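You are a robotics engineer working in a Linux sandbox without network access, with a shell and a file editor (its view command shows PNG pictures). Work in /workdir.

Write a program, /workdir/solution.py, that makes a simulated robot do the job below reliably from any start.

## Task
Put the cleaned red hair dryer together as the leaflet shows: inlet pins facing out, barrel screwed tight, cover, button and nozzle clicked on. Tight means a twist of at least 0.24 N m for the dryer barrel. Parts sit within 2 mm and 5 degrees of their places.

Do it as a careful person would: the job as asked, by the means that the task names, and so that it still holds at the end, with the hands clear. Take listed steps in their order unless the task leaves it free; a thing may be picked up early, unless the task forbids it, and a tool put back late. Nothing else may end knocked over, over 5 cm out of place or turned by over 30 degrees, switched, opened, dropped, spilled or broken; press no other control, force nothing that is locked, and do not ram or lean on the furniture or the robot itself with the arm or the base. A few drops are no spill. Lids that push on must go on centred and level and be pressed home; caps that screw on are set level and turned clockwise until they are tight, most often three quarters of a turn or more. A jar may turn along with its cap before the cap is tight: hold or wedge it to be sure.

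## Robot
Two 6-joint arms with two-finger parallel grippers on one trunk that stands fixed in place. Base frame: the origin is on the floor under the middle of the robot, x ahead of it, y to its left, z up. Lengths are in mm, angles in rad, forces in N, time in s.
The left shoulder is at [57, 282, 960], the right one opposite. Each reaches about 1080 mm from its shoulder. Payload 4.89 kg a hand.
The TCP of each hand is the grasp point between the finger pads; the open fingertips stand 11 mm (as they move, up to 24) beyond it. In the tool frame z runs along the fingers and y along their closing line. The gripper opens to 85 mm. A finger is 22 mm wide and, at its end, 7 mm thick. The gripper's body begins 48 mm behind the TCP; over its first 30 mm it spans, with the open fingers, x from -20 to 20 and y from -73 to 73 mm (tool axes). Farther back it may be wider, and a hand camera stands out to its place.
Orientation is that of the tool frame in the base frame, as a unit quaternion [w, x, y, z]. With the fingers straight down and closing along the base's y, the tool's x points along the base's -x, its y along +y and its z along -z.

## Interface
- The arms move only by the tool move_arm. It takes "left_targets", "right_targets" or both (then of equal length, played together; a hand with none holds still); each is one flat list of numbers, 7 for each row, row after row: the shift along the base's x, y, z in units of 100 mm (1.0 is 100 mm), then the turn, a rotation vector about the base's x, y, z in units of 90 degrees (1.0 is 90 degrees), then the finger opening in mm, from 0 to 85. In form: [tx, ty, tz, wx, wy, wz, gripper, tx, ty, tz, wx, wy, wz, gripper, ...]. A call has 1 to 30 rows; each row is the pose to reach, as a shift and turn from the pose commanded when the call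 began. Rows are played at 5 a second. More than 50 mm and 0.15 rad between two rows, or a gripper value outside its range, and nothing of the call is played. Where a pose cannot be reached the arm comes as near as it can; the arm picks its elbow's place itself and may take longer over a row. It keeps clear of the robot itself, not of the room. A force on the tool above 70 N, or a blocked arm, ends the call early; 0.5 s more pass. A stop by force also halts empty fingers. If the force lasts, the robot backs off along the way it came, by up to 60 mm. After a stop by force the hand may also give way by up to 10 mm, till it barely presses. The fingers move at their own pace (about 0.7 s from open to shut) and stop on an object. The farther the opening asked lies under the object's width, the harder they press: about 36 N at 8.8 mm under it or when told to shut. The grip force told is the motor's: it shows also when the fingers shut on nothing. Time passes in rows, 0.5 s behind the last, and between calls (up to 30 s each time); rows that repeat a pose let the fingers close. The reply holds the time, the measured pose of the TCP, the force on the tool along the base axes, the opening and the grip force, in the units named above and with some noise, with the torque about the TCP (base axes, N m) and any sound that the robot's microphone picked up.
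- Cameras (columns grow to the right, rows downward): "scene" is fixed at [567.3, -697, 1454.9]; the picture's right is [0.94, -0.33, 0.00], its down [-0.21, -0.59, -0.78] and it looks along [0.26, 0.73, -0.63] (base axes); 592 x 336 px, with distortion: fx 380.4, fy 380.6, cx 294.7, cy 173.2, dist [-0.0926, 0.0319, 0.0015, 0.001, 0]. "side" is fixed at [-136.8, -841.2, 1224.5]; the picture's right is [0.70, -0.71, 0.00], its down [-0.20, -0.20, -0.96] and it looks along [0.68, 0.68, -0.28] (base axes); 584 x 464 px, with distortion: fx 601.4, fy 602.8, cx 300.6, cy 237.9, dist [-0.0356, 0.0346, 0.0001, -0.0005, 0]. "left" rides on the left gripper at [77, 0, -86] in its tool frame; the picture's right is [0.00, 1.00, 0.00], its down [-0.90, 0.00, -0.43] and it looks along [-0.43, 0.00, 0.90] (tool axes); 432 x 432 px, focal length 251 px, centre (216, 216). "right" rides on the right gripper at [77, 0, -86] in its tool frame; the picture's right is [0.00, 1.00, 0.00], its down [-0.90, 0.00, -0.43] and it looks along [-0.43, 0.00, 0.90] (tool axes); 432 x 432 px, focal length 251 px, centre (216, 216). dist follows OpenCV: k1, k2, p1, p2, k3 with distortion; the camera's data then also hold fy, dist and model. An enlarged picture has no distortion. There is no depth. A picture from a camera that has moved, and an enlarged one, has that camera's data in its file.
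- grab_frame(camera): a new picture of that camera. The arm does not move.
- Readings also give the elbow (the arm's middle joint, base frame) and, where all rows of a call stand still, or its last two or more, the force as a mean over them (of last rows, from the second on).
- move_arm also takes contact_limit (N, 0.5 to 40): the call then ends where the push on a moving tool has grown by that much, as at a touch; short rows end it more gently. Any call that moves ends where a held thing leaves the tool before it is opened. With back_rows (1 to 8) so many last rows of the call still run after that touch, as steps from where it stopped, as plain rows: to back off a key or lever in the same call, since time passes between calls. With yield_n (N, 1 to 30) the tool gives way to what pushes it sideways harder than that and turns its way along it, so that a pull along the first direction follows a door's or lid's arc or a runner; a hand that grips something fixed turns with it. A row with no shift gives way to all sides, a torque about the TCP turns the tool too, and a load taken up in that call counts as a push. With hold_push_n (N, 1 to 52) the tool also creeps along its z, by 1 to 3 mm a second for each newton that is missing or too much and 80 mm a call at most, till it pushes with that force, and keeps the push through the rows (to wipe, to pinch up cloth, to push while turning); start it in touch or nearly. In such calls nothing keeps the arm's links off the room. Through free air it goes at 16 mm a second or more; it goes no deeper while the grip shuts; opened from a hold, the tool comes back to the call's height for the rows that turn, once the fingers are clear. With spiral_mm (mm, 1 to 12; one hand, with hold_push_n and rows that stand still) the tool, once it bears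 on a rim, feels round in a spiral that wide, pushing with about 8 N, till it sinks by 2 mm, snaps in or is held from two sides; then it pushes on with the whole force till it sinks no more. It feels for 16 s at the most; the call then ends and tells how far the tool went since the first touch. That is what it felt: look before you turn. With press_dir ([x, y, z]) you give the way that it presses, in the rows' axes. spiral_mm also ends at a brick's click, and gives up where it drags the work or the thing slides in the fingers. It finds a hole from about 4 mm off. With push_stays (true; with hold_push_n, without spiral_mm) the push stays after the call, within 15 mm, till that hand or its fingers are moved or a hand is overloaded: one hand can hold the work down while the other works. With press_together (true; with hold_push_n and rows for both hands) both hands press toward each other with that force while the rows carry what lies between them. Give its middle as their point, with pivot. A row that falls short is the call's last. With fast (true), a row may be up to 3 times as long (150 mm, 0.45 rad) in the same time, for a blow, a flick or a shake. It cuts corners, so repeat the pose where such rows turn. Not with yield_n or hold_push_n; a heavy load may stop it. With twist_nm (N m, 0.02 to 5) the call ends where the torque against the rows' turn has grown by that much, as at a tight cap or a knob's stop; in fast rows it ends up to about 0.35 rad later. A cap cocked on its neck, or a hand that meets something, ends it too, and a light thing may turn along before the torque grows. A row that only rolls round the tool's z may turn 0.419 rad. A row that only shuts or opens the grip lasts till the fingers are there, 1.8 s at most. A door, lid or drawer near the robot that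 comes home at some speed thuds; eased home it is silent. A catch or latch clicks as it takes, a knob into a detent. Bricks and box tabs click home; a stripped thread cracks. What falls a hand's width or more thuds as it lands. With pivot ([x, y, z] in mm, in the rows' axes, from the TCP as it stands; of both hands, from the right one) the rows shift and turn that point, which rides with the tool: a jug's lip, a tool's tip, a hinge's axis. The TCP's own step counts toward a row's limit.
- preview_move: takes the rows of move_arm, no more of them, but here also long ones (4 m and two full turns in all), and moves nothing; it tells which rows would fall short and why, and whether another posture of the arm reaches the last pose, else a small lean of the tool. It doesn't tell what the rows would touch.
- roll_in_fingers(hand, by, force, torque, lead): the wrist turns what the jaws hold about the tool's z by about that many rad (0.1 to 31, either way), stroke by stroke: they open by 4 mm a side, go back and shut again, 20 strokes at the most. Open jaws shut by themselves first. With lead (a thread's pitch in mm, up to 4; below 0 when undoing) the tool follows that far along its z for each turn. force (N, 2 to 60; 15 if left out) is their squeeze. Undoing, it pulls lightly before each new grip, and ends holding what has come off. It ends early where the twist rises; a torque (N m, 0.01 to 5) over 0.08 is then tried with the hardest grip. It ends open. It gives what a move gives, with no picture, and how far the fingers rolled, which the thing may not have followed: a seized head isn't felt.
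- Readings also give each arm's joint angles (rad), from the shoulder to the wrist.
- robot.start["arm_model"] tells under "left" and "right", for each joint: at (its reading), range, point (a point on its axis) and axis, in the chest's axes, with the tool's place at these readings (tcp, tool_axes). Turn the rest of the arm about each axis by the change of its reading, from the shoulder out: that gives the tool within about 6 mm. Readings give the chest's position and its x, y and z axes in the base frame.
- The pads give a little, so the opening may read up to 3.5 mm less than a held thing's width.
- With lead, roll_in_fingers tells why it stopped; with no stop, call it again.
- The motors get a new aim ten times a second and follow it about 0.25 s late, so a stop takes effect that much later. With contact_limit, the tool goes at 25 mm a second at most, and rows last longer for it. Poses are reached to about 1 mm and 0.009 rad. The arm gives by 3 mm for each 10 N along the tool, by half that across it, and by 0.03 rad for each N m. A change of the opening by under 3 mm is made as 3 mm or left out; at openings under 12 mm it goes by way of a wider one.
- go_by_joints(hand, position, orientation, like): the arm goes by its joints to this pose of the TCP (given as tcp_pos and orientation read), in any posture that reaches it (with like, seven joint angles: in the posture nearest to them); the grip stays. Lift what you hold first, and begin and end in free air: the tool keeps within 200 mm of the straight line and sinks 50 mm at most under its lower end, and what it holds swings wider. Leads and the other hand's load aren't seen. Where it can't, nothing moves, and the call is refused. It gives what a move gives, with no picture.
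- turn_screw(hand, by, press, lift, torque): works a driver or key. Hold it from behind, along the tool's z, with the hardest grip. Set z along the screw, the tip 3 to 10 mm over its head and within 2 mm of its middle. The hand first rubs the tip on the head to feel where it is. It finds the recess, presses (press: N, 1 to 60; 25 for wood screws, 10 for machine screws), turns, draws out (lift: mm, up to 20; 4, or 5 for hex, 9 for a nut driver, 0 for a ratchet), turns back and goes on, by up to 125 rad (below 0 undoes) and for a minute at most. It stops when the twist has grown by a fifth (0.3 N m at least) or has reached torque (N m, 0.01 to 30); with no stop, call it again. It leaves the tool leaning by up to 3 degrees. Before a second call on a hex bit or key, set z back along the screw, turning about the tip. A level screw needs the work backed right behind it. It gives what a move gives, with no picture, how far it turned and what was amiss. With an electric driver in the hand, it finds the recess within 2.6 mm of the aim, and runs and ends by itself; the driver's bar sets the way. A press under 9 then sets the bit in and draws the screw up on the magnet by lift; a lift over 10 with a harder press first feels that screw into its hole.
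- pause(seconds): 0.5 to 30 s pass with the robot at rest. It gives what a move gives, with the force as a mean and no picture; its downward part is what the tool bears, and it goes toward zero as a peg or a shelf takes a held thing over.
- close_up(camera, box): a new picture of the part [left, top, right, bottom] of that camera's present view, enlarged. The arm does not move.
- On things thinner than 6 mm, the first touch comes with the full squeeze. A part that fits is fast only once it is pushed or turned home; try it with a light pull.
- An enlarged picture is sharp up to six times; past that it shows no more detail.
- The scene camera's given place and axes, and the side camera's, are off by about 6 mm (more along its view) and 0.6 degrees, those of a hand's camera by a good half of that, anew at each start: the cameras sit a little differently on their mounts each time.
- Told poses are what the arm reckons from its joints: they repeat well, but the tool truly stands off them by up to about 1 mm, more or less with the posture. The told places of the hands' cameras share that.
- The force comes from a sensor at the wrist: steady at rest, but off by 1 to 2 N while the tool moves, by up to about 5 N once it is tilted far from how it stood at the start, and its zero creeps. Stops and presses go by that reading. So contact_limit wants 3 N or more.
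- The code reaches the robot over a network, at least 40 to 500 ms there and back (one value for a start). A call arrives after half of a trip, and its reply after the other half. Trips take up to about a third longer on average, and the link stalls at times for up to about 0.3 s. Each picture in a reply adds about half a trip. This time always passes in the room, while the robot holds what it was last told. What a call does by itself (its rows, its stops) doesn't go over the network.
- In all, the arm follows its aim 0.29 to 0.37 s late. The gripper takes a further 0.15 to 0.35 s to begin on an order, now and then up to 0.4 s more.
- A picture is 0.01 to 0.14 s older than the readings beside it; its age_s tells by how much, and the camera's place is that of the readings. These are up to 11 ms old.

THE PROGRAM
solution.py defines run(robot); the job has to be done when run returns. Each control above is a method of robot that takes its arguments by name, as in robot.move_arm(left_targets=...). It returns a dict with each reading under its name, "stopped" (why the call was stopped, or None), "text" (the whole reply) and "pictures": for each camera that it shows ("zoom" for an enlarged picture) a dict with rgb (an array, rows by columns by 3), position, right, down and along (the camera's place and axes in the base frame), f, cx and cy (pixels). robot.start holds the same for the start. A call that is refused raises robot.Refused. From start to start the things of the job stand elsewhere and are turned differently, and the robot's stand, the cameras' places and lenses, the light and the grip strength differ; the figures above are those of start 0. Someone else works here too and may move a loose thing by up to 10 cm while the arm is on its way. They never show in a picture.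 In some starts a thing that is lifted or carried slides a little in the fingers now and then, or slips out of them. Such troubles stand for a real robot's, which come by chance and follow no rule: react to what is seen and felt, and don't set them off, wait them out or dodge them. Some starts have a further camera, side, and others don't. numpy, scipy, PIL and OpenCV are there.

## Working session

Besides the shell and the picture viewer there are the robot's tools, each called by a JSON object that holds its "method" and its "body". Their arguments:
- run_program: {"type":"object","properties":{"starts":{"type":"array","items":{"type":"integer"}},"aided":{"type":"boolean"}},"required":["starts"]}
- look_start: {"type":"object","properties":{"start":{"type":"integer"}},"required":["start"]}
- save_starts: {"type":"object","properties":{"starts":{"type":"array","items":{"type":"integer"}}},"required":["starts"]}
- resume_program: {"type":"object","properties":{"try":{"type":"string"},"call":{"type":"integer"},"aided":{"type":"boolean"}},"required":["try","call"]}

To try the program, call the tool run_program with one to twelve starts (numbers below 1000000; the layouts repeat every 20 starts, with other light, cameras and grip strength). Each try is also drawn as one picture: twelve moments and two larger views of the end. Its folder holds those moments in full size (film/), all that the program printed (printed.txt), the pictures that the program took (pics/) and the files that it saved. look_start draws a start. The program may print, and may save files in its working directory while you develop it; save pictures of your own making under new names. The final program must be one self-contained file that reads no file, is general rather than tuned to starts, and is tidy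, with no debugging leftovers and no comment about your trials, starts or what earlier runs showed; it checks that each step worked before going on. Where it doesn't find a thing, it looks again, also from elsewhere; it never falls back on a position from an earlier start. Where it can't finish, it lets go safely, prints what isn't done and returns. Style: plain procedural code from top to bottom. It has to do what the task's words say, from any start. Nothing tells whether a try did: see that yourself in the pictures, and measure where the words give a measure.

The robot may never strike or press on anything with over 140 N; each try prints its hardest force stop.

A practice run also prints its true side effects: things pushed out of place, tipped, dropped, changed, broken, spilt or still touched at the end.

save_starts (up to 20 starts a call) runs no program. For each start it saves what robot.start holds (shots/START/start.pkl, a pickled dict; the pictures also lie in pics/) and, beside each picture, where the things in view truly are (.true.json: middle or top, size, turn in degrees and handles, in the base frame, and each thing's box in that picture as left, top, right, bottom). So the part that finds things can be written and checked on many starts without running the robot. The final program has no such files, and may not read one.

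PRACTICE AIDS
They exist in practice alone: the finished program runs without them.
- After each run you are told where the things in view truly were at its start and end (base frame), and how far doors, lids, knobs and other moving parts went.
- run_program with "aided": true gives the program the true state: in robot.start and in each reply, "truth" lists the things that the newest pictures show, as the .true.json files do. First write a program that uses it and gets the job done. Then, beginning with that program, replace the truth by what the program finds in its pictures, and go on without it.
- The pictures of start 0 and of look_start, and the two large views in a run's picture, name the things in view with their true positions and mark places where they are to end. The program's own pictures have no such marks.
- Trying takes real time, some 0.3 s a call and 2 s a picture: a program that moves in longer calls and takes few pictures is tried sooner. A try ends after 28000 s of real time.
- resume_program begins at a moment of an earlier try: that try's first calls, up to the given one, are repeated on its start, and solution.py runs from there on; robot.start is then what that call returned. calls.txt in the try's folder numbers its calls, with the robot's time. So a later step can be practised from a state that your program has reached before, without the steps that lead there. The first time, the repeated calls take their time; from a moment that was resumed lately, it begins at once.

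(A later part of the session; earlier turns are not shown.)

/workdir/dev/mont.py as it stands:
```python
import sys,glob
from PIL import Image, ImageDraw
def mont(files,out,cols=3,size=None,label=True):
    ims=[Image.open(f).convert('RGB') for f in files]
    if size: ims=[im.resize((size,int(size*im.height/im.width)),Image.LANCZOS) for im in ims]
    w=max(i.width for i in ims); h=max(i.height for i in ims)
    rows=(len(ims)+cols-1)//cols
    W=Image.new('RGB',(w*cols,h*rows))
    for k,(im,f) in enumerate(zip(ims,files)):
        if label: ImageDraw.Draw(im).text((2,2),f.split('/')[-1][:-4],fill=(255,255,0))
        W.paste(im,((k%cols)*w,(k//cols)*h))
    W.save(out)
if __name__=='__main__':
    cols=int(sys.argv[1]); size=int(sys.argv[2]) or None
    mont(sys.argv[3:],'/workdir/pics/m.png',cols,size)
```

{"method": "run_program", "body": {"starts": [141,142,143,144,145,146,147,150,151,153,155,159]}}

```text
start 141: the simulator could not run this start; take another

start 142: the simulator could not run this start; take another

start 143: the program did not end by itself; ended at 65 s after 51 calls; force stops 0; side effects: none; picture: runs/020_start143/film.png
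truly, at the start (base frame, mm): lint filter middle [749.0, 198.0, 759.0], turned -93.0 degrees; hair guard middle [786.0, 370.0, 757.0], turned 105.0 degrees; fan wheel middle [881.0, 365.0, 762.0], turned 5.0 degrees; dryer motor middle [883.0, 227.0, 770.0], turned 89.0 degrees; heater coil middle [843.0, 152.0, 785.0], turned 71.0 degrees; heat sleeve middle [902.0, 96.0, 787.0], turned -90.0 degrees; front grille middle [905.0, -112.0, 762.0], turned -90.0 degrees; heat switch middle [888.0, -174.0, 770.0], turned 160.0 degrees; fan switch middle [812.0, -204.0, 770.0], turned -76.0 degrees; cord inlet middle [811.0, -351.0, 753.0], turned -76.0 degrees; dryer barrel middle [913.0, -20.0, 803.0], turned -90.0 degrees; dryer nozzle middle [1035.0, -282.0, 762.0], turned -78.0 degrees; handle cover middle [681.0, -241.0, 749.0], turned -112.0 degrees; cool button middle [868.0, -278.0, 758.0], turned 138.0 degrees; dryer housing middle [790.0, 11.0, 781.0], turned -90.0 degrees; yellow t-shirt middle [853.0, -535.0, 775.0], its own corners (two of the hem, then the upper outer ends) [[773.0, -529.0, 742.0], [852.0, -510.0, 741.0], [870.0, -634.0, 741.0], [793.0, -462.0, 743.0]], the middle of its top edge [946.0, -587.0, 742.0], 18% lying open
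truly, at the end (base frame, mm): lint filter middle [749.0, 198.0, 759.0], turned -93.0 degrees; hair guard middle [786.0, 370.0, 757.0], turned 105.0 degrees; fan wheel middle [881.0, 365.0, 762.0], turned 5.0 degrees; dryer motor middle [883.0, 227.0, 770.0], turned 89.0 degrees; heater coil middle [843.0, 152.0, 785.0], turned 71.0 degrees; heat sleeve middle [902.0, 96.0, 787.0], turned -90.0 degrees; front grille middle [905.0, -112.0, 762.0], turned -90.0 degrees; heat switch middle [888.0, -174.0, 770.0], turned 160.0 degrees; fan switch middle [812.0, -204.0, 770.0], turned -76.0 degrees; cord inlet middle [811.0, -351.0, 753.0], turned -76.0 degrees; dryer barrel middle [913.0, -20.0, 803.0], turned -90.0 degrees; dryer nozzle middle [1035.0, -282.0, 762.0], turned -78.0 degrees; handle cover middle [681.0, -241.0, 749.0], turned -112.0 degrees; cool button middle [868.0, -278.0, 758.0], turned 138.0 degrees; yellow t-shirt middle [853.0, -535.0, 775.0], its own corners (two of the hem, then the upper outer ends) [[773.0, -529.0, 742.0], [852.0, -510.0, 741.0], [870.0, -634.0, 741.0], [793.0, -462.0, 743.0]], the middle of its top edge [946.0, -587.0, 742.0], 18% lying open
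  5     5 calibrated left [-3.03 -3.31 -2.02]
 10    13 calibrated right [ 0.44 -1.69  6.13]
 16    21  search housing [789.4  75.6 750.9] z[0. 0. 1.] y-90.0 0.5
 20    32  find_housing sees [790.4  75.  751.9] z[-0.  0.  1.] y-90.0 0.6
 20    32 housing [790.4  75.  751.9] z[-0.  0.  1.] y-90.0
 20    32 survey 0

start 144: the program ran to its end; ended at 1492 s after 761 calls; force stops 0; side effects: none; picture: runs/020_start144/film.png
truly, at the start (base frame, mm): lint filter middle [692.0, 190.0, 747.0], turned -1.0 degrees; hair guard middle [785.0, 382.0, 757.0], turned 28.0 degrees; fan wheel middle [966.0, 381.0, 761.0], turned 69.0 degrees; dryer motor middle [820.0, 214.0, 770.0], turned -2.0 degrees; heater coil middle [924.0, 234.0, 785.0], turned -74.0 degrees; heat sleeve middle [939.0, 153.0, 787.0], turned -163.0 degrees; front grille middle [937.0, -64.0, 762.0], turned -52.0 degrees; heat switch middle [784.0, -101.0, 770.0], turned -179.0 degrees; fan switch middle [854.0, -322.0, 758.0], turned -3.0 degrees; cord inlet middle [933.0, -248.0, 765.0], turned -14.0 degrees; dryer barrel middle [913.0, 30.0, 803.0], turned -90.0 degrees; dryer nozzle middle [819.0, -164.0, 785.0], turned -170.0 degrees; handle cover middle [662.0, -92.0, 749.0], turned 81.0 degrees; cool button middle [774.0, -314.0, 747.0], turned -146.0 degrees; dryer housing middle [790.0, 61.0, 781.0], turned -90.0 degrees; yellow t-shirt middle [853.0, -485.0, 775.0], its own corners (two of the hem, then the upper outer ends) [[773.0, -479.0, 742.0], [852.0, -460.0, 741.0], [870.0, -584.0, 741.0], [793.0, -412.0, 743.0]], the middle of its top edge [946.0, -537.0, 742.0], 18% lying open
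truly, at the end (base frame, mm): lint filter middle [692.0, 190.0, 747.0], turned -1.0 degrees; hair guard middle [785.0, 382.0, 757.0], turned 28.0 degrees; fan wheel middle [966.0, 381.0, 761.0], turned 70.0 degrees; dryer motor middle [820.0, 214.0, 770.0], turned -2.0 degrees; heater coil middle [924.0, 233.0, 785.0], turned -74.0 degrees; heat sleeve middle [939.0, 153.0, 787.0], turned -164.0 degrees; front grille middle [937.0, -64.0, 762.0], turned -52.0 degrees; heat switch middle [892.0, 305.0, 780.0], turned -36.0 degrees; fan switch middle [918.0, 286.0, 778.0], turned 144.0 degrees; cord inlet middle [946.0, 266.0, 770.0], turned -36.0 degrees; dryer barrel middle [913.0, 29.0, 803.0], turned -90.0 degrees; dryer nozzle middle [663.0, 101.0, 773.0], turned -119.0 degrees; handle cover middle [910.0, 292.0, 787.0], turned -36.0 degrees; cool button middle [874.0, 318.0, 799.0], turned 12.0 degrees
82.6 384.4 762.9] z[-0.03 -0.36 -0.93] y73.0 0.23
485  1039  search cool button [775.5 362.1 758.6] z[ 0.99 -0.16  0.  ] y-17.3 0.06
485  1039  survey 1
517  1086  search hair guard [786.1 383.8 748.6] z[ 0.04 -0.04  1.  ] y2.1 0.24
517  1086  search cool button [ 574.6 -256.9  747.1] z[-1.   -0.02  0.02] y-179.5 0.37
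521  1115  pose cool button [ 563.2 -237.5  747.4] z[-0.13  0.99  0.04] y-177.3 0.23
the cool button is not where it was
521  1115 empty right False 85.0
523  1119 == cool button
523  1119  survey 0
555  1152  search hair guard [783.5 383.9 761.6] z[-0.04 -0.36 -0.93] y70.6 0.23
555  1152  search cool button [985.3 366.5 746. ] z[-0.7   0.71 -0.01] y-59.2 0.19
555  1152  survey 1
587  1196  search hair guard [786.1 381.3 749.8] z[ 0.03 -0.02  1.  ] y-12.8 0.27
587  1196  search cool button [ 574.5 -434.7  746.5] z[-1.   -0.03  0.01] y-176.2 0.41
591  1224  pose cool button [ 555.5 -399.7  747.5] z[0.75 0.63 0.2 ] y34.2 0.24
the cool button is not where it was
591  1224 empty right False 85.0
593  1228 == cool button
593  1228  survey 0
625  1260  search cool button [697.7 107.5 746.6] z[-0.99  0.16 -0.01] y-6.4 0.09
625  1260  survey 1
657  1300  search heater coil [927.5 231.8 749.1] z[0.02 0.03 1.  ] y-17.8 0.28
657  1300  search hair guard [788.1 382.8 746. ] z[0.06 0.01 1.  ] y-3.6 0.19
657  1300  search fan wheel [ 519.9 -594.5  739.6] z[-0.   -0.13  0.99] y11.0 0.19
657  1300  search cool button [ 574.8 -161.5  746.7] z[-1.    0.01  0.  ] y164.6 0.37
657  1300  survey 2
689  1359  search hair guard [784.6 379.3 761.5] z[-0.09 -0.3  -0.95] y80.0 0.24
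689  1359  search fan wheel [962.2 379.7 752.1] z[0.42 0.03 0.9 ] y18.2 0.44
689  1359  search cool button [985.1 366.1 747. ] z[-0.67  0.74  0.01] y122.9 0.2
the cool button is not to be seen
689  1359 == cool button
689  1359  survey 0
721  1409  search hair guard [781.8 384.1 761.8] z[-0.09 -0.35 -0.93] y75.8 0.22
721  1409  search cool button [789.5 380.6 751.9] z[ 0.02 -0.02  1.  ] y-0.9 0.2
721  1409  survey 1
753  1457  search hair guard [786.4 381.5 748.8] z[0.07 0.   1.  ] y1.8 0.27
753  1457  search cool button [ 574.7 -162.7  747.3] z[-1.    0.03  0.02] y-173.4 0.31
757  1483  pose cool button [ 549.2 -137.4  745.1] z[-0.86 -0.51  0.03] y135.1 0.25
the cool button is not where it was
758  1485 empty right False 85.0
Not done: cool button, lint filter, hair guard, fan wheel, dryer motor, heater coil, heat sleeve, dryer barrel, front grille, dryer nozzle
761  1492 END 398.499628025

start 145: the program ran to its end; ended at 1517 s after 610 calls; force stops 0; side effects: none; picture: runs/020_start145/film.png
truly, at the start (base frame, mm): lint filter middle [801.0, 284.0, 759.0], turned 156.0 degrees; hair guard middle [811.0, 437.0, 754.0], turned -99.0 degrees; fan wheel middle [932.0, 440.0, 758.0], turned 101.0 degrees; dryer motor middle [905.0, 280.0, 770.0], turned -90.0 degrees; heater coil middle [856.0, 209.0, 785.0], turned 88.0 degrees; heat sleeve middle [913.0, 122.0, 787.0], turned -90.0 degrees; front grille middle [905.0, -62.0, 762.0], turned -90.0 degrees; heat switch middle [944.0, -125.0, 770.0], turned 117.0 degrees; fan switch middle [910.0, -328.0, 758.0], turned -112.0 degrees; cord inlet middle [893.0, -295.0, 753.0], turned 161.0 degrees; dryer barrel middle [898.0, 37.0, 784.0], turned -2.0 degrees; dryer nozzle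 middle [999.0, -200.0, 773.0], turned -103.0 degrees; handle cover middle [666.0, -178.0, 749.0], turned -47.0 degrees; cool button middle [818.0, -308.0, 746.0], turned -49.0 degrees; dryer housing middle [790.0, 61.0, 781.0], turned -90.0 degrees
truly, at the end (base frame, mm): lint filter middle [791.0, 124.0, 763.0], turned 148.0 degrees; hair guard middle [791.0, 124.0, 776.0], turned 164.0 degrees; fan wheel middle [791.0, 124.0, 792.0], turned 17.0 degrees; dryer motor middle [790.0, 124.0, 822.0], turned -90.0 degrees; heater coil middle [791.0, 124.0, 845.0], turned 90.0 degrees; heat sleeve middle [791.0, 124.0, 847.0], turned -89.0 degrees; front grille middle [790.0, 125.0, 906.0], turned -57.0 degrees; heat switch middle [791.0, 44.0, 782.0], turned 90.0 degrees; fan switch middle [791.0, 13.0, 782.0], turned 90.0 degrees; cord inlet middle [791.0, -22.0, 777.0], turned -90.0 degrees; dryer barrel middle [790.0, 124.0, 851.0], turned -97.0 degrees; dryer nozzle middle [790.0, 124.0, 923.0], turned -90.0 degrees; handle cover middle [791.0, 22.0, 792.0], turned -90.0 degrees; cool button middle [791.0, 67.0, 800.0], turned 16.0 degrees
ved [-1.1  0.   0.7] 0.8 sure 0.52 w 13.6
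534  1339   held [ 1.4  0.1 36.4] z[-0.16 -0.01 -0.99] y-169.8 moved [-0.  0.  0.] 0.3 sure 0.48 w 13.6
535  1344   feel 4.0 short 1.9 [  86.57 -111.43  -12.57] F [ 1.9 -0.1  1.7]
537  1348 == front grille
542  1362  pose front grille [678.6  37.2 740.1] z[0. 0. 1.] y2.3 0.65
542  1362  take front grille left w 14 open 28 tool [678.6  37.2 774.2] z[-0. -0. -1.] y162.3 rest None cost 0.1
545  1370   take sees [678.9  37.3 740. ] z[-0.  0.  1.] y1.9 0.68
547  1375   feel 4.0 short -0.1  F [-0.5  0.2  0.4]
551  1384  held [-0.   0.1 34.3] z[ 0.   -0.01 -1.  ] y159.9 moved [-0.3  0.1  0.5] 0.4 sure 0.67 w 13.6
552  1384  measure_base sees [790.1 124.  799.9] z[-0.  0.  1.] y-0.4 0.63
554  1389  feel 4.0 short 2.9 [  0.4    0.55 143.92] F [-0.5  0.7  0.2]
559  1398   feel 4.0 short 4.8  F [-0.6  0.7 -0.1]
560  1399  touch 0 excess -0.16
560  1399 == dryer nozzle
565  1412  pose dryer nozzle [ 999.2 -201.3  739.7] z[ 0. -0.  1.] y76.7 0.69
565  1412  take dryer nozzle right w 66 open 80 tool [ 998. -201.  801.] z[ 0.33 -0.08 -0.94] y166.7 rest 0 cost 1.6
567  1420   take sees [ 999.2 -201.1  739.6] z[ 0. -0.  1.] y76.7 0.7
569  1424   feel 4.0 short 0.1  F [1.3 0.1 1.2]
571  1429  stand down
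572  1429   held [19.5  0.3 58.1] z[-0.34 -0.01 -0.94] y90.2 moved [-0.3  0.3  0. ] 0.2 sure 0.71 w 65.7
574  1436   held [19.5  0.3 58.2] z[-0.35 -0.01 -0.94] y90.2 moved [-0.  -0.   0.1] 0.1 sure 0.66 w 65.7
575  1439   feel 4.0 short 2.4 [  86.58 -111.67  -12.13] F [2.5 0.6 2.2]
577  1443 == dryer nozzle
582  1457  pose dryer nozzle [678.8  37.1 740. ] z[ 0. -0.  1.] y119.9 0.67
582  1457  take dryer nozzle left w 56.4 open 70.4 tool [678.8  37.1 771.9] z[-0.  0. -1.] y119.9 rest None cost 0.5
585  1466   take sees [679.   37.2 739.9] z[-0. -0.  1.] y119.9 0.65
587  1471   feel 4.0 short 0.1  F [-0.5 -0.3 -0.8]
591  1478  held [ 0.2 -0.1 31. ] z[ 0.01  0.   -1.  ] y0.1 moved [ 0.3 -0.1 -1.1] 0.5 sure 0.66 w 56.0
592  1478  measure_base sees [790.6 124.7 800. ] z[0. 0. 1.] y0.2 0.7
594  1485  feel 4.0 short 13.3 [  0.07   0.45 148.32] F [-1.   0.2 -1.8]
595  1488  feel 40 short 14.5 [ -0.15   0.48 139.53] F [-4.4 -1.7 24.3]
600  1498   feel 4.0 short 9.6  F [-0.2 -0.5  0.1]
601  1499  touch 0 excess 4.64
604  1504   feel 4.0 short 9.6  F [-0.8  0.4  0.3]
605  1507     ! move_arm  heard snap
607  1510   feel 4.0 short 5.2  F [-1.4  1.9  2.4]
608  1511  touch 45 excess 0.24
The hair dryer is put together.
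610  1517 END 259.998313368

start 146: the program ran to its end; ended at 464 s after 148 calls; force stops 0; side effects: none; picture: runs/020_start146/film.png
truly, at the start (base frame, mm): lint filter middle [743.0, 197.0, 759.0], turned 0.0 degrees; hair guard middle [773.0, 320.0, 757.0], turned -150.0 degrees; fan wheel middle [965.0, 388.0, 758.0], turned -142.0 degrees; dryer motor middle [905.0, 230.0, 770.0], turned -90.0 degrees; heater coil middle [955.0, 133.0, 785.0], turned -170.0 degrees; heat sleeve middle [913.0, 72.0, 787.0], turned -90.0 degrees; front grille middle [905.0, -112.0, 762.0], turned -90.0 degrees; heat switch middle [735.0, -171.0, 770.0], turned -117.0 degrees; fan switch middle [987.0, -308.0, 752.0], turned 128.0 degrees; cord inlet middle [688.0, -307.0, 753.0], turned -9.0 degrees; dryer barrel middle [913.0, -20.0, 803.0], turned -90.0 degrees; dryer nozzle middle [809.0, -371.0, 773.0], turned -120.0 degrees; handle cover middle [825.0, -220.0, 761.0], turned -90.0 degrees; cool button middle [915.0, -240.0, 758.0], turned -72.0 degrees; dryer housing middle [790.0, 11.0, 781.0], turned -90.0 degrees
truly, at the end (base frame, mm): lint filter middle [744.0, 219.0, 759.0], turned -1.0 degrees; hair guard middle [775.0, 342.0, 757.0], turned -150.0 degrees; fan wheel middle [967.0, 409.0, 758.0], turned -144.0 degrees; dryer motor middle [907.0, 251.0, 770.0], turned -91.0 degrees; heater coil middle [956.0, 153.0, 785.0], turned -171.0 degrees; heat sleeve middle [913.0, 93.0, 787.0], turned -91.0 degrees; front grille middle [903.0, -91.0, 762.0], turned -91.0 degrees; heat switch middle [733.0, -149.0, 770.0], turned -117.0 degrees; fan switch middle [987.0, -308.0, 752.0], turned 128.0 degrees; cord inlet middle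 [789.0, -89.0, 765.0], turned -90.0 degrees; dryer barrel middle [912.0, 1.0, 803.0], turned -91.0 degrees; dryer nozzle middle [809.0, -371.0, 773.0], turned -120.0 degrees; handle cover middle [823.0, -199.0, 761.0], turned -90.0 degrees; cool button middle [912.0, -220.0, 758.0], turned -72.0 degrees
he fingers have no way to take the cord inlet
 93   219 empty right False 85.1
 95   236 == cord inlet
 99   248  pose cord inlet [790.1 -89.5 752.1] z[0. 0. 1.] y-90.6 0.77
 99   248  sign [-0.01 -1.    0.  ] 0.336
 99   248  sign [0. 0. 1.] 0.013
the fingers have no way to take the cord inlet
 99   248 empty right False 85.1
101   264 == cord inlet
105   275  pose cord inlet [789.7 -89.3 752.1] z[ 0. -0.  1.] y89.6 0.71
105   275  sign [-0.01 -1.   -0.  ] 0.235
105   275  sign [ 0. -0.  1.] 0.012
the fingers have no way to take the cord inlet
105   275 empty right False 85.1
107   294 == cord inlet
111   303  pose cord inlet [789.7 -89.7 751.5] z[0. 0. 1.] y-89.6 0.6
111   303  sign [ 0.01 -1.   -0.  ] 0.182
111   303  sign [0. 0. 1.] 0.02
114   316  pose cord inlet [789.9 -89.7 751.3] z[ 0. -0.  1.] y89.4 0.63
114   316  sign [ 0.01  1.   -0.  ] 0.035
114   316  sign [-0.01 -1.    0.  ] 0.185
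114   316  sign [ 0. -0.  1.] 0.018
the fingers have no way to take the cord inlet
114   316 empty right False 85.1
116   332 == cord inlet
120   345  pose cord inlet [790.1 -89.3 752. ] z[ 0. -0.  1.] y89.7 0.75
120   345  sign [-0.01 -1.   -0.  ] 0.263
120   345  sign [ 0. -0.  1.] 0.015
the fingers have no way to take the cord inlet
120   345 empty right False 85.1
122   362 == cord inlet
126   371  pose cord inlet [790.2 -89.2 752. ] z[ 0. -0.  1.] y89.6 0.73
126   371  sign [-0.01 -1.   -0.  ] 0.221
126   371  sign [ 0. -0.  1.] 0.012
the fingers have no way to take the cord inlet
126   371 empty right False 85.1
128   386 == cord inlet
132   396  pose cord inlet [790.3 -89.3 751.5] z[ 0. -0.  1.] y89.7 0.74
132   396  sign [-0. -1. -0.] 0.225
132   396  sign [ 0. -0.  1.] 0.017
the fingers have no way to take the cord inlet
132   396 empty right False 85.1
134   409 == cord inlet
138   419  pose cord inlet [790.1 -89.2 751.2] z[0. 0. 1.] y-90.2 0.68
138   419  sign [-0. -1.  0.] 0.634
138   419  sign [0. 0. 1.] 0.01
the fingers have no way to take the cord inlet
138   419 empty right False 85.1
140   434 == cord inlet
144   446  pose cord inlet [790.2 -89.1 751.7] z[ 0. -0.  1.] y89.5 0.76
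144   446  sign [-0.01 -1.   -0.  ] 0.308
144   446  sign [ 0. -0.  1.] 0.013
the fingers have no way to take the cord inlet
145   456 empty right False 85.1
Not done: cord inlet, fan switch, heat switch, handle cover, cool button, lint filter, hair guard, fan wheel, dryer motor, heater coil, heat sleeve, dryer barrel, front grille, dryer nozzle
148   464 END 196.654575008

start 147: the program did not end by itself; ended at 51 s after 51 calls; force stops 0; side effects: none; picture: runs/020_start147/film.png
truly, at the start (base frame, mm): lint filter middle [696.0, 181.0, 747.0], turned -76.0 degrees; hair guard middle [801.0, 315.0, 757.0], turned 28.0 degrees; fan wheel middle [897.0, 424.0, 750.0], turned 100.0 degrees; dryer motor middle [929.0, 251.0, 770.0], turned 17.0 degrees; heater coil middle [945.0, 140.0, 785.0], turned -173.0 degrees; heat sleeve middle [913.0, 72.0, 787.0], turned -90.0 degrees; front grille middle [899.0, -103.0, 762.0], turned -36.0 degrees; heat switch middle [705.0, -199.0, 758.0], turned 64.0 degrees; fan switch middle [908.0, -348.0, 758.0], turned -52.0 degrees; cord inlet middle [667.0, -260.0, 753.0], turned 174.0 degrees; dryer barrel middle [907.0, -5.0, 784.0], turned 177.0 degrees; dryer nozzle middle [980.0, -318.0, 779.0], turned 81.0 degrees; handle cover middle [825.0, -220.0, 761.0], turned -90.0 degrees; cool button middle [797.0, -370.0, 747.0], turned -15.0 degrees; yellow t-shirt middle [853.0, -535.0, 775.0], its own corners (two of the hem, then the upper outer ends) [[773.0, -529.0, 742.0], [852.0, -510.0, 741.0], [870.0, -634.0, 741.0], [793.0, -462.0, 743.0]], the middle of its top edge [946.0, -587.0, 742.0], 18% lying open; dryer housing middle [790.0, 11.0, 781.0], turned -90.0 degrees
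truly, at the end (base frame, mm): lint filter middle [696.0, 181.0, 747.0], turned -76.0 degrees; hair guard middle [801.0, 315.0, 757.0], turned 28.0 degrees; fan wheel middle [897.0, 424.0, 750.0], turned 100.0 degrees; dryer motor middle [929.0, 251.0, 770.0], turned 17.0 degrees; heater coil middle [945.0, 140.0, 785.0], turned -173.0 degrees; heat sleeve middle [913.0, 72.0, 787.0], turned -90.0 degrees; front grille middle [899.0, -103.0, 762.0], turned -36.0 degrees; heat switch middle [705.0, -199.0, 758.0], turned 64.0 degrees; fan switch middle [908.0, -348.0, 758.0], turned -52.0 degrees; cord inlet middle [667.0, -260.0, 753.0], turned 174.0 degrees; dryer barrel middle [907.0, -5.0, 784.0], turned 177.0 degrees; dryer nozzle middle [980.0, -318.0, 779.0], turned 81.0 degrees; handle cover middle [825.0, -220.0, 761.0], turned -90.0 degrees; cool button middle [797.0, -370.0, 747.0], turned -15.0 degrees; yellow t-shirt middle [853.0, -535.0, 775.0], its own corners (two of the hem, then the upper outer ends) [[773.0, -529.0, 742.0], [852.0, -510.0, 741.0], [870.0, -634.0, 741.0], [793.0, -462.0, 743.0]], the middle of its top edge [946.0, -587.0, 742.0], 18% lying open
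  5     5 calibrated left [-0.46  3.38  4.9 ]
 10    11 calibrated right [ 1.18 -1.91 -5.52]
 16    17  search housing [790.   74.2 750.2] z[-0.  0.  1.] y-90.0 0.54
 20    28  find_housing sees [790.   74.3 750.6] z[-0.  0.  1.] y-89.9 0.6
 20    28 housing [790.   74.3 750.6] z[-0.  0.  1.] y-89.9
 20    28 survey 0

start 150: the program ran to its end; ended at 1397 s after 508 calls; force stops 0; side effects: none; picture: runs/020_start150/film.png
truly, at the start (base frame, mm): lint filter middle [805.0, 267.0, 759.0], turned -132.0 degrees; hair guard middle [781.0, 422.0, 757.0], turned -90.0 degrees; fan wheel middle [971.0, 490.0, 757.0], turned -50.0 degrees; dryer motor middle [905.0, 330.0, 770.0], turned -90.0 degrees; heater coil middle [947.0, 211.0, 785.0], turned 149.0 degrees; heat sleeve middle [689.0, 128.0, 775.0], turned -55.0 degrees; front grille middle [905.0, -12.0, 762.0], turned -90.0 degrees; heat switch middle [823.0, -94.0, 770.0], turned 11.0 degrees; fan switch middle [841.0, -45.0, 770.0], turned -159.0 degrees; cord inlet middle [891.0, -136.0, 765.0], turned -145.0 degrees; dryer barrel middle [892.0, 87.0, 784.0], turned -164.0 degrees; dryer nozzle middle [824.0, -278.0, 773.0], turned -131.0 degrees; handle cover middle [912.0, -271.0, 757.0], turned -80.0 degrees; cool button middle [935.0, -130.0, 758.0], turned 14.0 degrees; dryer housing middle [790.0, 111.0, 781.0], turned -90.0 degrees
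truly, at the end (base frame, mm): lint filter middle [791.0, 174.0, 763.0], turned -164.0 degrees; hair guard middle [790.0, 175.0, 776.0], turned -117.0 degrees; fan wheel middle [790.0, 174.0, 792.0], turned -72.0 degrees; dryer motor middle [790.0, 174.0, 822.0], turned -90.0 degrees; heater coil middle [790.0, 174.0, 845.0], turned 136.0 degrees; heat sleeve middle [790.0, 175.0, 847.0], turned -43.0 degrees; front grille middle [790.0, 175.0, 906.0], turned -74.0 degrees; heat switch middle [791.0, 94.0, 782.0], turned 90.0 degrees; fan switch middle [790.0, 63.0, 782.0], turned -90.0 degrees; cord inlet middle [791.0, 28.0, 777.0], turned -90.0 degrees; dryer barrel middle [790.0, 175.0, 851.0], turned 146.0 degrees; dryer nozzle middle [790.0, 175.0, 923.0], turned -89.0 degrees; handle cover middle [791.0, 73.0, 792.0], turned -90.0 degrees; cool button middle [790.0, 118.0, 800.0], turned 46.0 degrees
4 0.76
432  1193   feel 4.0 short 0.3  F [-0.1 -0.4 -0.2]
434  1198  stand down
435  1198   held [ 1.9 -0.1 35.6] z[-0.17  0.   -0.98] y-159.7 moved [-0.7 -0.1 -0.1] 0.2 sure 0.51 w 13.6
438  1208   held [ 1.8 -0.  35.7] z[-0.17 -0.   -0.98] y-159.9 moved [-0.   0.1  0.1] 0.3 sure 0.48 w 13.6
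439  1214   feel 4.0 short 3.5 [  90.56 -112.1   -12.43] F [ 0.1 -0.5  0.2]
441  1218 == front grille
446  1233  pose front grille [677.9  79.2 739.8] z[0. 0. 1.] y1.1 0.63
446  1233  take front grille left w 14 open 28 tool [677.9  79.2 773.9] z[-0. -0. -1.] y161.1 rest None cost 0.0
449  1242   take sees [677.9  79.4 739.4] z[0. 0. 1.] y0.4 0.72
451  1247   feel 4.0 short -0.4  F [0.2 0.4 0.5]
455  1256  held [-0.4  0.1 34.3] z[ 0.01 -0.01 -1.  ] y160.1 moved [-0.4  0.1  0.4] 0.6 sure 0.7 w 13.6
456  1256  measure_base sees [789.3 172.5 799.6] z[-0. -0.  1.] y135.0 0.66
458  1263  feel 4.0 short 2.5 [  0.7  -0.  143.5] F [0.6 1.  1.4]
463  1273   feel 4.0 short 4.3  F [0.2 0.3 1.5]
464  1274  touch 0 excess -0.7
464  1274 == dryer nozzle
469  1289  pose dryer nozzle [ 824.1 -278.4  739.2] z[ 0. -0.  1.] y49.0 0.62
469  1289  take dryer nozzle right w 56.4 open 70.4 tool [ 824.9 -276.4  771. ] z[-0.06 -0.16 -0.98] y69.0 rest 0 cost 0.9
472  1299   take sees [ 824.2 -278.5  739.3] z[-0. -0.  1.] y49.1 0.66
474  1304   feel 4.0 short 0.2  F [0.8 0.4 0. ]
476  1308  stand down
477  1308   held [ 3.8  0.1 31.3] z[-0.18  0.   -0.98] y19.9 moved [ 0.2  0.1 -0.7] 0.1 sure 0.58 w 56.0
479  1317   held [ 3.9 -0.1 31.3] z[-0.18  0.01 -0.98] y19.2 moved [ 0.1 -0.2 -0.1] 0.5 sure 0.62 w 56.0
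480  1322   feel 4.0 short 4.0 [  90.6  -111.66  -11.94] F [ 0.5  0.5 -0.4]
482  1326 == dryer nozzle
487  1341  pose dryer nozzle [678.9  79.4 739.3] z[ 0. -0.  1.] y178.9 0.7
487  1341  take dryer nozzle left w 56.4 open 70.4 tool [678.9  79.4 771.2] z[-0.  0. -1.] y178.9 rest None cost 0.4
490  1350   take sees [678.9  79.5 739.2] z[ 0. -0.  1.] y178.8 0.76
492  1355   feel 4.0 short -0.3  F [0.1 0.  0.6]
496  1366  held [-0.2 -0.  30.5] z[ 0.  0. -1.] y-0.3 moved [ 0. -0. -1.] 0.1 sure 0.68 w 56.0
497  1366  measure_base sees [789.8 173.4 799.6] z[0. 0. 1.] y135.2 0.74
499  1373  feel 4.0 short 10.4 [  0.12   0.16 145.36] F [ 1.  -0.4 -2.2]
500  1376     ! move_arm  heard snap
500  1376  feel 40 short 13.7 [  0.26   0.19 138.66] F [-2.4  0.1 19.7]
505  1389   feel 4.0 short 4.8  F [-0.2  0.3  1.1]
506  1390  touch 0 excess -0.2
The hair dryer is put together.
508  1397 END 211.446484999

start 151: the program ran to its end; ended at 2 s after 1 calls; force stops 0; side effects: none; picture: runs/020_start151/film.png
truly, at the start (base frame, mm): lint filter middle [792.0, 270.0, 759.0], turned 136.0 degrees; hair guard middle [811.0, 413.0, 757.0], turned 157.0 degrees; fan wheel middle [979.0, 492.0, 756.0], turned -9.0 degrees; dryer motor middle [905.0, 330.0, 770.0], turned -90.0 degrees; heater coil middle [923.0, 254.0, 785.0], turned 38.0 degrees; heat sleeve middle [920.0, 183.0, 787.0], turned -59.0 degrees; front grille middle [905.0, -12.0, 762.0], turned -90.0 degrees; heat switch middle [667.0, -79.0, 758.0], turned -139.0 degrees; fan switch middle [684.0, -136.0, 758.0], turned 114.0 degrees; cord inlet middle [788.0, -249.0, 754.0], turned -38.0 degrees; dryer barrel middle [687.0, 224.0, 777.0], turned 21.0 degrees; dryer nozzle middle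 [984.0, -148.0, 779.0], turned -98.0 degrees; handle cover middle [778.0, -100.0, 761.0], turned 174.0 degrees; cool button middle [877.0, -163.0, 758.0], turned 87.0 degrees
truly, at the end (base frame, mm): lint filter middle [792.0, 270.0, 759.0], turned 136.0 degrees; hair guard middle [811.0, 413.0, 757.0], turned 157.0 degrees; fan wheel middle [979.0, 492.0, 756.0], turned -9.0 degrees; dryer motor middle [905.0, 330.0, 770.0], turned -90.0 degrees; heater coil middle [923.0, 254.0, 785.0], turned 38.0 degrees; heat sleeve middle [920.0, 183.0, 787.0], turned -59.0 degrees; front grille middle [905.0, -12.0, 762.0], turned -90.0 degrees; heat switch middle [667.0, -79.0, 758.0], turned -139.0 degrees; fan switch middle [684.0, -136.0, 758.0], turned 114.0 degrees; cord inlet middle [788.0, -249.0, 754.0], turned -38.0 degrees; dryer barrel middle [687.0, 224.0, 777.0], turned 21.0 degrees; dryer nozzle middle [984.0, -148.0, 779.0], turned -98.0 degrees; handle cover middle [778.0, -100.0, 761.0], turned 174.0 degrees; cool button middle [877.0, -163.0, 758.0], turned 87.0 degrees
the left arm has no clear way
the left arm has no clear way
the left arm has no clear way
the left arm has no clear way
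the left arm has no clear way
Not done: cord inlet, fan switch, heat switch, handle cover, cool button, lint filter, hair guard, fan wheel, dryer motor, heater coil, heat sleeve, dryer barrel, front grille, dryer nozzle
  1     2 END 1.615879022

start 153: the simulator could not run this start; take another

start 155: the program ran to its end; ended at 1478 s after 532 calls; force stops 0; side effects: none; picture: runs/020_start155/film.png
truly, at the start (base frame, mm): lint filter middle [774.0, 210.0, 759.0], turned -170.0 degrees; hair guard middle [783.0, 354.0, 757.0], turned -5.0 degrees; fan wheel middle [868.0, 404.0, 750.0], turned -156.0 degrees; dryer motor middle [888.0, 234.0, 770.0], turned -93.0 degrees; heater coil middle [913.0, 145.0, 785.0], turned -90.0 degrees; heat sleeve middle [913.0, 72.0, 787.0], turned -90.0 degrees; front grille middle [905.0, -112.0, 762.0], turned -90.0 degrees; heat switch middle [1001.0, -163.0, 754.0], turned 109.0 degrees; fan switch middle [866.0, -376.0, 758.0], turned -179.0 degrees; cord inlet middle [701.0, -296.0, 753.0], turned -119.0 degrees; dryer barrel middle [886.0, -34.0, 784.0], turned -85.0 degrees; dryer nozzle middle [697.0, -228.0, 773.0], turned 72.0 degrees; handle cover middle [991.0, -272.0, 749.0], turned -96.0 degrees; cool button middle [854.0, -228.0, 758.0], turned -15.0 degrees; dryer housing middle [790.0, 11.0, 781.0], turned -90.0 degrees; dryer board middle [845.0, 25.0, 759.0], turned -90.0 degrees
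truly, at the end (base frame, mm): lint filter middle [790.0, 74.0, 763.0], turned -170.0 degrees; hair guard middle [790.0, 74.0, 776.0], turned -9.0 degrees; fan wheel middle [789.0, 74.0, 792.0], turned -168.0 degrees; dryer motor middle [789.0, 75.0, 822.0], turned -89.0 degrees; heater coil middle [789.0, 75.0, 845.0], turned -46.0 degrees; heat sleeve middle [789.0, 75.0, 847.0], turned -75.0 degrees; front grille middle [790.0, 75.0, 906.0], turned -89.0 degrees; heat switch middle [790.0, -5.0, 782.0], turned -90.0 degrees; fan switch middle [791.0, -37.0, 782.0], turned -90.0 degrees; cord inlet middle [791.0, -73.0, 777.0], turned -90.0 degrees; dryer barrel middle [790.0, 74.0, 851.0], turned 54.0 degrees; dryer nozzle middle [790.0, 75.0, 923.0], turned 90.0 degrees; handle cover middle [790.0, -28.0, 792.0], turned -89.0 degrees; cool button middle [790.0, 17.0, 800.0], turned -10.0 degrees

460  1231  take dryer barrel left w 54 open 68 tool [683.2 144.6 823.7] z[ 0.  0. -1.] y167.1 rest None cost 0.1
462  1240   take sees [683.1 145.2 739.1] z[ 0. -0.  1.] y37.3 0.71
464  1246   feel 4.0 short 0.1  F [0.  0.4 0.7]
468  1255  held [ 0.3 -0.  83.3] z[ 0. -0. -1.] y130.0 moved [ 0.4 -0.  -1.3] 0.2 sure 0.59 w 54.0
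469  1255  measure_base sees [789.2  75.3 751.2] z[0. 0. 1.] y-89.5 0.67
471  1265  feel 4.0 short 39.6 [ 0.5   0.38 90.97] F [0.4 0.3 1.4]
472  1278    ! move_arm stopped in row 3 (left hand): it sank and bears again, or is held from two sides; the commanded pose is now th heard None
472  1278    spiral stopped in row 3 (left hand): it sank and bears again, or is held from two sides; the commanded pose is now the measured one
477  1318    roll 7.994 4
478  1343    ! roll_in_fingers the twist at the wrist rose to the torque asked for heard None
478  1343    roll 1.065 3
483  1353   feel 4.0 short 5.4  F [0.4 0.2 1.6]
484  1355  touch 0 excess 0.44
484  1355 == front grille
489  1370  pose front grille [ 905.  -112.1  752.5] z[0. 0. 1.] y0.2 0.72
489  1370  take front grille right w 14 open 28 tool [ 905.  -112.1  786.6] z[-0. -0. -1.] y-169.8 rest None cost 1.6
491  1376   take sees [ 904.7 -112.3  752.4] z[0.01 0.   1.  ] y-0.1 0.72
493  1381   feel 4.0 short -0.1  F [-0.6 -0.8  0.4]
497  1390  held [-0.7 -0.  34.4] z[ 0.01  0.   -1.  ] y-170.3 moved [-0.3 -0.   0.3] 0.7 sure 0.69 w 13.7
498  1390  measure_base sees [789.1  74.3 799.7] z[-0. -0.  1.] y45.7 0.56
500  1396  feel 4.0 short 4.0 [  1.39   0.23 145.  ] F [-0.4 -0.5  0.9]
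505  1406   feel 4.0 short 5.5  F [-0.2 -1.1  1.4]
506  1407  touch 0 excess 0.54
506  1407 == dryer nozzle
510  1417  pose dryer nozzle [ 696.3 -228.6  740.2] z[ 0. -0.  1.] y72.0 0.69
510  1417  take dryer nozzle left w 56.4 open 70.4 tool [ 696.3 -228.6  772.2] z[-0.  0. -1.] y72.0 rest None cost 1.3
514  1434   take sees [ 696.9 -228.2  739.8] z[-0.  0.  1.] y71.8 0.72
516  1440   feel 4.0 short -0.4  F [-0.3 -0.3  1.3]
520  1449  held [-0.1  0.  31.8] z[-0.  0. -1.] y-0.2 moved [-0.2  0.  -0.1] 0.2 sure 0.68 w 56.2
521  1449  measure_base sees [789.5  75.2 799.8] z[0. 0. 1.] y45.9 0.65
523  1456  feel 4.0 short 11.5 [  0.77   0.59 146.46] F [ 0.4 -0.4 -1.3]
524  1459     ! move_arm  heard snap
524  1459  feel 40 short 14.1 [  0.7    0.67 139.06] F [-2.7 -2.  23.8]
529  1471   feel 4.0 short 5.5  F [0.2 0.2 1.9]
530  1472  touch 0 excess 0.44
The hair dryer is put together.
532  1478 END 227.86979649

start 159: the simulator could not run this start; take another
```

```bash
cd /workdir; ls runs/020_start143 | head -20; tail -5 runs/020_start143/calls.txt | cut -c1-200; cat runs/020_start151/calls.txt | cut -c1-300; cut -c1-200 runs/020_start151/printed.txt; free -m; dmesg 2>/dev/null | tail -5
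```

```text
calls.txt
film
film.png
o018_pre.jpg
pics
printed.txt
solution.py
47 62.8 s move_arm
48 63.2 s close_up
49 63.9 s close_up
50 64.6 s close_up
51 65.2 s close_up
1 1.7 s move_arm
the left arm has no clear way
the left arm has no clear way
the left arm has no clear way
the left arm has no clear way
the left arm has no clear way
Not done: cord inlet, fan switch, heat switch, handle cover, cool button, lint filter, hair guard, fan wheel, dryer motor, heater coil, heat sleeve, dryer barrel, front grille, dryer nozzle
  1     2 END 1.615879022
               total        used        free      shared  buff/cache   available
Mem:            3984         367        3575          13         265        3617
Swap:              0           0           0
```

```bash
cd /workdir; cut -c1-170 runs/020_start146/printed.txt | sed -n 3,62p | grep -v "search"; echo; cut -c1-170 runs/020_start144/printed.txt | grep -n "== cool button" | head -3
```

```text
 20    35  find_housing sees [790.3  75.6 751.4] z[-0.  0.  1.] y-90.0 0.53
 20    35 housing [790.3  75.6 751.4] z[-0.  0.  1.] y-90.0
 20    35 survey 0
 51    69 == cord inlet
 55    82  pose cord inlet [ 688.4 -308.2  739.6] z[0. 0. 1.] y170.5 0.81
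 55    82  sign [-0.99  0.17  0.  ] 0.02
 55    82  sign [0. 0. 1.] 0.018
 58   100  pose cord inlet [ 688.5 -308.2  739.6] z[0. 0. 1.] y-9.5 0.84
 58   100  sign [ 0.99 -0.17 -0.  ] 0.186
 58   100  sign [-0.99  0.17  0.  ] 0.021
 58   100  sign [0. 0. 1.] 0.019
 58   100  take cord inlet right w 28 open 42 tool [ 688.5 -308.2  782.6] z[-0. -0. -1.] y170.5 rest None cost 0.5
 62   117   take sees [ 688.4 -308.1  739.5] z[0. 0. 1.] y-9.5 0.71
 64   123   feel 4.0 short -0.3  F [0.5 0.2 0.4]
 69   138  held [ 0.5  0.  43.4] z[-0.05 -0.   -1.  ] y179.7 moved [0.1 0.  0.4] 3.1 sure 0.66 w 28.0
 70   138  measure_base sees [791.3  74.  751.2] z[ 0. -0.  1.] y-90.2 0.55
 72   145  feel 4.0 short 6.5 [146.71  -0.19  15.52] F [-0.1 -0.3  0.8]
 73   163    spiral 
 77   172  held [ 0.4  0.  46.5] z[-0.06 -0.   -1.  ] y179.9 moved [-0.1  0.   3.1] 0.4 sure 0.66 w 28.0
 78   172  measure_base sees [790.6  71.5 751.6] z[-0. -0.  1.] y-89.7 0.42
 80   178  feel 4.0 short 21.1 [151.36   0.75  30.11] F [ 0.  -0.9  0. ]
 81   190    spiral 
 86   200   feel 4.0 short -0.1  F [0.2 0.7 0.2]
 87   202  touch 0 excess -5.09
the cord inlet does not sit right
 87   202 empty right False 0.0
 89   207 == cord inlet
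 93   219  pose cord inlet [789.7 -89.5 752. ] z[ 0. -0.  1.] y89.9 0.72
 93   219  sign [-0. -1. -0.] 0.659
 93   219  sign [ 0. -0.  1.] 0.018
the fingers have no way to take the cord inlet
 93   219 empty right False 85.1
 95   236 == cord inlet
 99   248  pose cord inlet [790.1 -89.5 752.1] z[0. 0. 1.] y-90.6 0.77
 99   248  sign [-0.01 -1.    0.  ] 0.336
 99   248  sign [0. 0. 1.] 0.013
the fingers have no way to take the cord inlet
 99   248 empty right False 85.1
101   264 == cord inlet
105   275  pose cord inlet [789.7 -89.3 752.1] z[ 0. -0.  1.] y89.6 0.71
105   275  sign [-0.01 -1.   -0.  ] 0.235
105   275  sign [ 0. -0.  1.] 0.012
the fingers have no way to take the cord inlet
105   275 empty right False 85.1
107   294 == cord inlet

112:229   561 == cool button
132:253   630 == cool button
145:275   698 == cool button
```

```bash
cd /workdir; sed -n 66,84p runs/020_start146/calls.txt; ls runs/020_start146 | grep "^o0[67]"; ls runs/020_start146/film runs/020_start146/pics | head -30;  cut -c1-170 runs/020_start144/printed.txt | sed -n 92,150p
```

```text
66 127.8 s move_arm
67 133.8 s move_arm
68 137.8 s move_arm
69 138.5 s close_up
70 139.5 s close_up
71 142.4 s move_arm
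72 145.4 s move_arm
73 163.3 s move_arm
74 165.3 s move_arm
75 168.1 s move_arm
76 171.8 s move_arm
77 172.4 s close_up
78 173.4 s close_up
79 176.0 s move_arm
80 177.8 s move_arm
81 189.5 s move_arm
82 191.2 s move_arm
83 193.9 s move_arm
84 195.7 s move_arm
o062_pre.jpg
o069_held_cord_inlet.jpg
o070_pre.jpg
o077_held_cord_inlet.jpg
o078_pre.jpg
runs/020_start146/film:
00_0s.png
01_17s.png
02_40s.png
03_59s.png
04_82s.png
05_110s.png
06_142s.png
07_189s.png
08_248s.png
09_313s.png
10_408s.png
11_464s.png

runs/020_start146/pics:
000_left.json
000_left.png
000_right.json
000_right.png
000_scene.json
000_scene.png
000_side.json
000_side.png
003_zoom.json
003_zoom.png
004_zoom.json
004_zoom.png
006_zoom.json
006_zoom.png
010_zoom.json
185   451  take heat switch right w 28 open 42 tool [ 784.1 -101.5  794.7] z[-0. -0. -1.] y-179.4 rest None cost 0.3
188   459   take sees [ 784.  -101.5  751.6] z[ 0. -0.  1.] y0.5 0.7
190   463   feel 4.0 short -0.2  F [-0.2  0.4 -0.5]
195   477  held [-0.2  0.  42.1] z[ 0.01 -0.   -1.  ] y-179.9 moved [ 0.5  0.  -0.9] 0.2 sure 0.61 w 28.0
196   477  measure_base sees [790.1 123.7 751.4] z[ 0. -0.  1.] y-90.1 0.51
198   484  feel 4.0 short 4.1 [80.2  -0.18 13.1 ] F [-0.4  0.6  0.2]
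203   494   feel 4.0 short 5.2  F [-0.3  0.3  1. ]
204   496  touch 0 excess 0.19
204   496 == handle cover
208   505  pose handle cover [662.1 -92.6 740.2] z[ 0. -0.  1.] y80.8 0.78
208   505  take handle cover right w 36 open 50 tool [662.1 -92.6 765.9] z[-0.  0. -1.] y-99.2 rest None cost 0.7
211   519   take sees [662.2 -92.4 740.1] z[0. 0. 1.] y80.8 0.74
213   526   feel 4.0 short -0.3  F [-0.8  1.  -0.2]
219   542  held [ 0.1 -0.  25.1] z[-0.01  0.   -1.  ] y-179.9 moved [ 0.1 -0.  -0.3] 0.1 sure 0.69 w 36.0
220   542  measure_base sees [790.4 124.7 751.5] z[ 0. -0.  1.] y-90.0 0.58
222   548  feel 4.0 short 5.4 [101.87   0.22  32.39] F [-0.5  0.7  0.6]
223   550     ! move_arm  heard snap
223   550  feel 40 short 14.0 [102.17  -0.21  30.99] F [-6.5 -3.2 25.1]
228   560   feel 4.0 short 5.8  F [-0.4  0.4  0.8]
229   561  touch 0 excess 0.76
229   561 == cool button
233   572  pose cool button [ 777.2 -319.7  746.2] z[-0.54  0.84  0.  ] y-148.2 0.67
233   572  sign [-0.54  0.84  0.  ] 0.019
235   580  pose cool button [ 777.3 -319.6  746.1] z[-0.55  0.84  0.01] y37.1 0.69
235   580  sign [ 0.55 -0.84 -0.01] 0.073
235   580  sign [-0.55  0.84  0.01] 0.02
235   580  take cool button right w 14 open 28 tool [ 767.5 -302.6  767.6] z[ 0.23 -0.44 -0.87] y124.8 rest 0 cost 4.6
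239   598   take sees [ 777.3 -319.7  746.3] z[-0.54  0.84  0.01] y36.7 0.52
241   603   feel 4.0 short 0.5  F [ 0.4  1.  -0.7]
243   607  stand down
244   607   held [-6.3 -0.  28.1] z[ 0.87 -0.   -0.5 ] y19.4 moved [-0.2 -0.  -0.2] 0.1 sure 0.45 w 13.6
there is no free spot for the cool button
244   607 empty right True 13.6
245   610  stand down
246   610   held [-6.4 -0.  28.1] z[ 0.87  0.   -0.5 ] y19.5 moved [-0.  0.  0.] 0.2 sure 0.4 w 13.6
there is no free spot for the cool button
246   610  stand down
247   610   held [-6.4 -0.  28.2] z[ 0.87 -0.   -0.5 ] y19.4 moved [-0.  -0.   0.1] 0.2 sure 0.41 w 13.6
250   623   held [-6.3 -0.  28. ] z[ 0.87 -0.   -0.5 ] y19.5 moved [ 0.1 -0.  -0.1] 0.3 sure 0.44 w 13.6
251   626   feel 4.0 short 2.6 [ 116.87 -122.     -5.21] F [ 0.1  1.1 -0.6]
253   630 == cool button
258   645  pose cool button [669.4   6.8 746.4] z[-0.89 -0.45  0.07] y-83.5 0.62
258   645  sign [-0.89 -0.45  0.07] 0.024
260   651  pose cool button [669.3   6.8 746.7] z[-0.89 -0.46  0.06] y-120.0 0.6
260   651  sign [ 0.89  0.46 -0.06] 0.104
260   651  sign [-0.89 -0.46  0.06] 0.021
260   651  take cool button right w 14 open 28 tool [646.5  -4.4 764. ] z[ 0.66  0.32 -0.69] y-150.1 rest 0 cost 3.8
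264   669   take sees [669.1   7.  746.6] z[-0.89 -0.45  0.06] y-120.5 0.5
266   674   feel 4.0 short 0.7  F [0.6 0.6 0.6]
268   678  stand down
269   678   held [-4.1  0.1 31.3] z[ 0.65 -0.   -0.76] y-0.8 moved [ 0.1  0.1 -0. ] 1.0 sure 0.4 w 12.9
272   691   held [-4.1 -0.2 32.3] z[ 0.6 -0.  -0.8] y-0.7 moved [ 0.1 -0.2  1.1] 3.7 sure 0.4 w 12.9
273   694   feel 4.0 short 2.4 [ 120.03 -126.86  -12.45] F [-0.2  0.6  0.3]
275   698 == cool button
280   713  pose cool button [664.6   4.2 739.9] z[ 0. -0.  1.] y5.1 0.52
280   713  sign [ 0. -0.  1.] 0.016
280   713  take cool button left w 14 open 28 tool [664.6   4.2 767.5] z[-0.  0. -1.] y155.1 rest None cost 0.1
283   723   take sees [664.5   4.3 740. ] z[ 0. -0.  1.] y5.9 0.43
285   727   feel 4.0 short 0.0  F [-0.4  0.1  0.9]
```

```bash
cd /workdir; cut -c1-170 runs/020_start144/printed.txt | sed -n 151,185p; cd runs/020_start146; python3 ../../dev/mont.py 3 480 o069_held_cord_inlet.jpg o070_pre.jpg o077_held_cord_inlet.jpg o078_pre.jpg film/06_142s.png film/07_189s.png; ls ../../pics/m.png pics/m.png
```

```text
290   737  held [-0.2  0.  27.7] z[ 0. -0. -1.] y150.3 moved [0. 0. 0.] 0.0 sure 0.21 w 14.0
291   737  measure_base sees [790.4  21.2 782.1] z[ 0. -0.  1.] y-89.8 0.51
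293   743  feel 4.0 short 5.6 [58.26 -0.07 43.62] F [-0.3  0.1  1. ]
294   745  feel 40 short 14.0 [57.87  0.61 42.02] F [-4.1  0.  26. ]
299   754   feel 4.0 short 8.0  F [0.  0.4 1.6]
300   754  touch 0 excess 2.96
303   759   feel 4.0 short 8.1  F [0.  0.1 2. ]
304   762     ! move_arm  heard snap
306   765   feel 4.0 short 6.7  F [-1.1  0.5  4.2]
307   766  touch 45 excess 1.66
310   770   feel 4.0 short 6.8  F [0.1 0.2 0.9]
313   776   feel 4.0 short 6.7  F [-2.5  0.9  5.9]
314   777  touch 52 excess 1.66
the cool button does not sit right
314   777 empty left False 0.0
316   781 == cool button
320   788  pose cool button [790.7  66.9 794.5] z[0. 0. 1.] y28.2 0.59
320   788  sign [0. 0. 1.] 0.018
320   788  take cool button left w 14 open 28 tool [790.7  66.9 822.1] z[-0. -0. -1.] y98.2 rest None cost 0.3
324   800   take sees [790.9  67.1 794.2] z[-0. -0.  1.] y28.7 0.43
326   805   feel 4.0 short -0.3  F [0.1 0.2 0.8]
331   815  held [-0.3  0.  27.3] z[-0.  0. -1.] y70.1 moved [0. 0. 0.] 0.0 sure 0.24 w 14.0
332   815  measure_base sees [791.4  20.3 782.2] z[ 0. -0.  1.] y-91.9 0.09
the left arm fell short of its goal
333   818 empty left True 14.0
334   820  stand down
335   820   held [ 0.2  0.1 26.2] z[-0.01  0.   -1.  ] y70.1 moved [ 0.6  0.1 -1.2] 0.8 sure 0.28 w 14.0
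the left arm was stopped: stopped in row 8 (left hand): the force on the tool changed by as much as was asked; the commanded pose now lies on the row's line, as far along
337   829  stand down
338   829   held [ 0.5  0.1 26. ] z[-0.02  0.   -1.  ] y70.1 moved [ 0.3 -0.1 -0.1] 0.1 sure 0.29 w 14.0
the left arm was stopped: stopped in row 8 (left hand): the force on the tool changed by as much as was asked; the commanded pose now lies on the row's line, as far along
344   843 == cool button
348   850  pose cool button [875.6 359.7 765. ] z[ 0.03 -0.83 -0.56] y113.1 0.2
the cool button is not where it was
348   850 empty left False 84.7
../../pics/m.pngls: cannot access 'pics/m.png': No such file or directory
```

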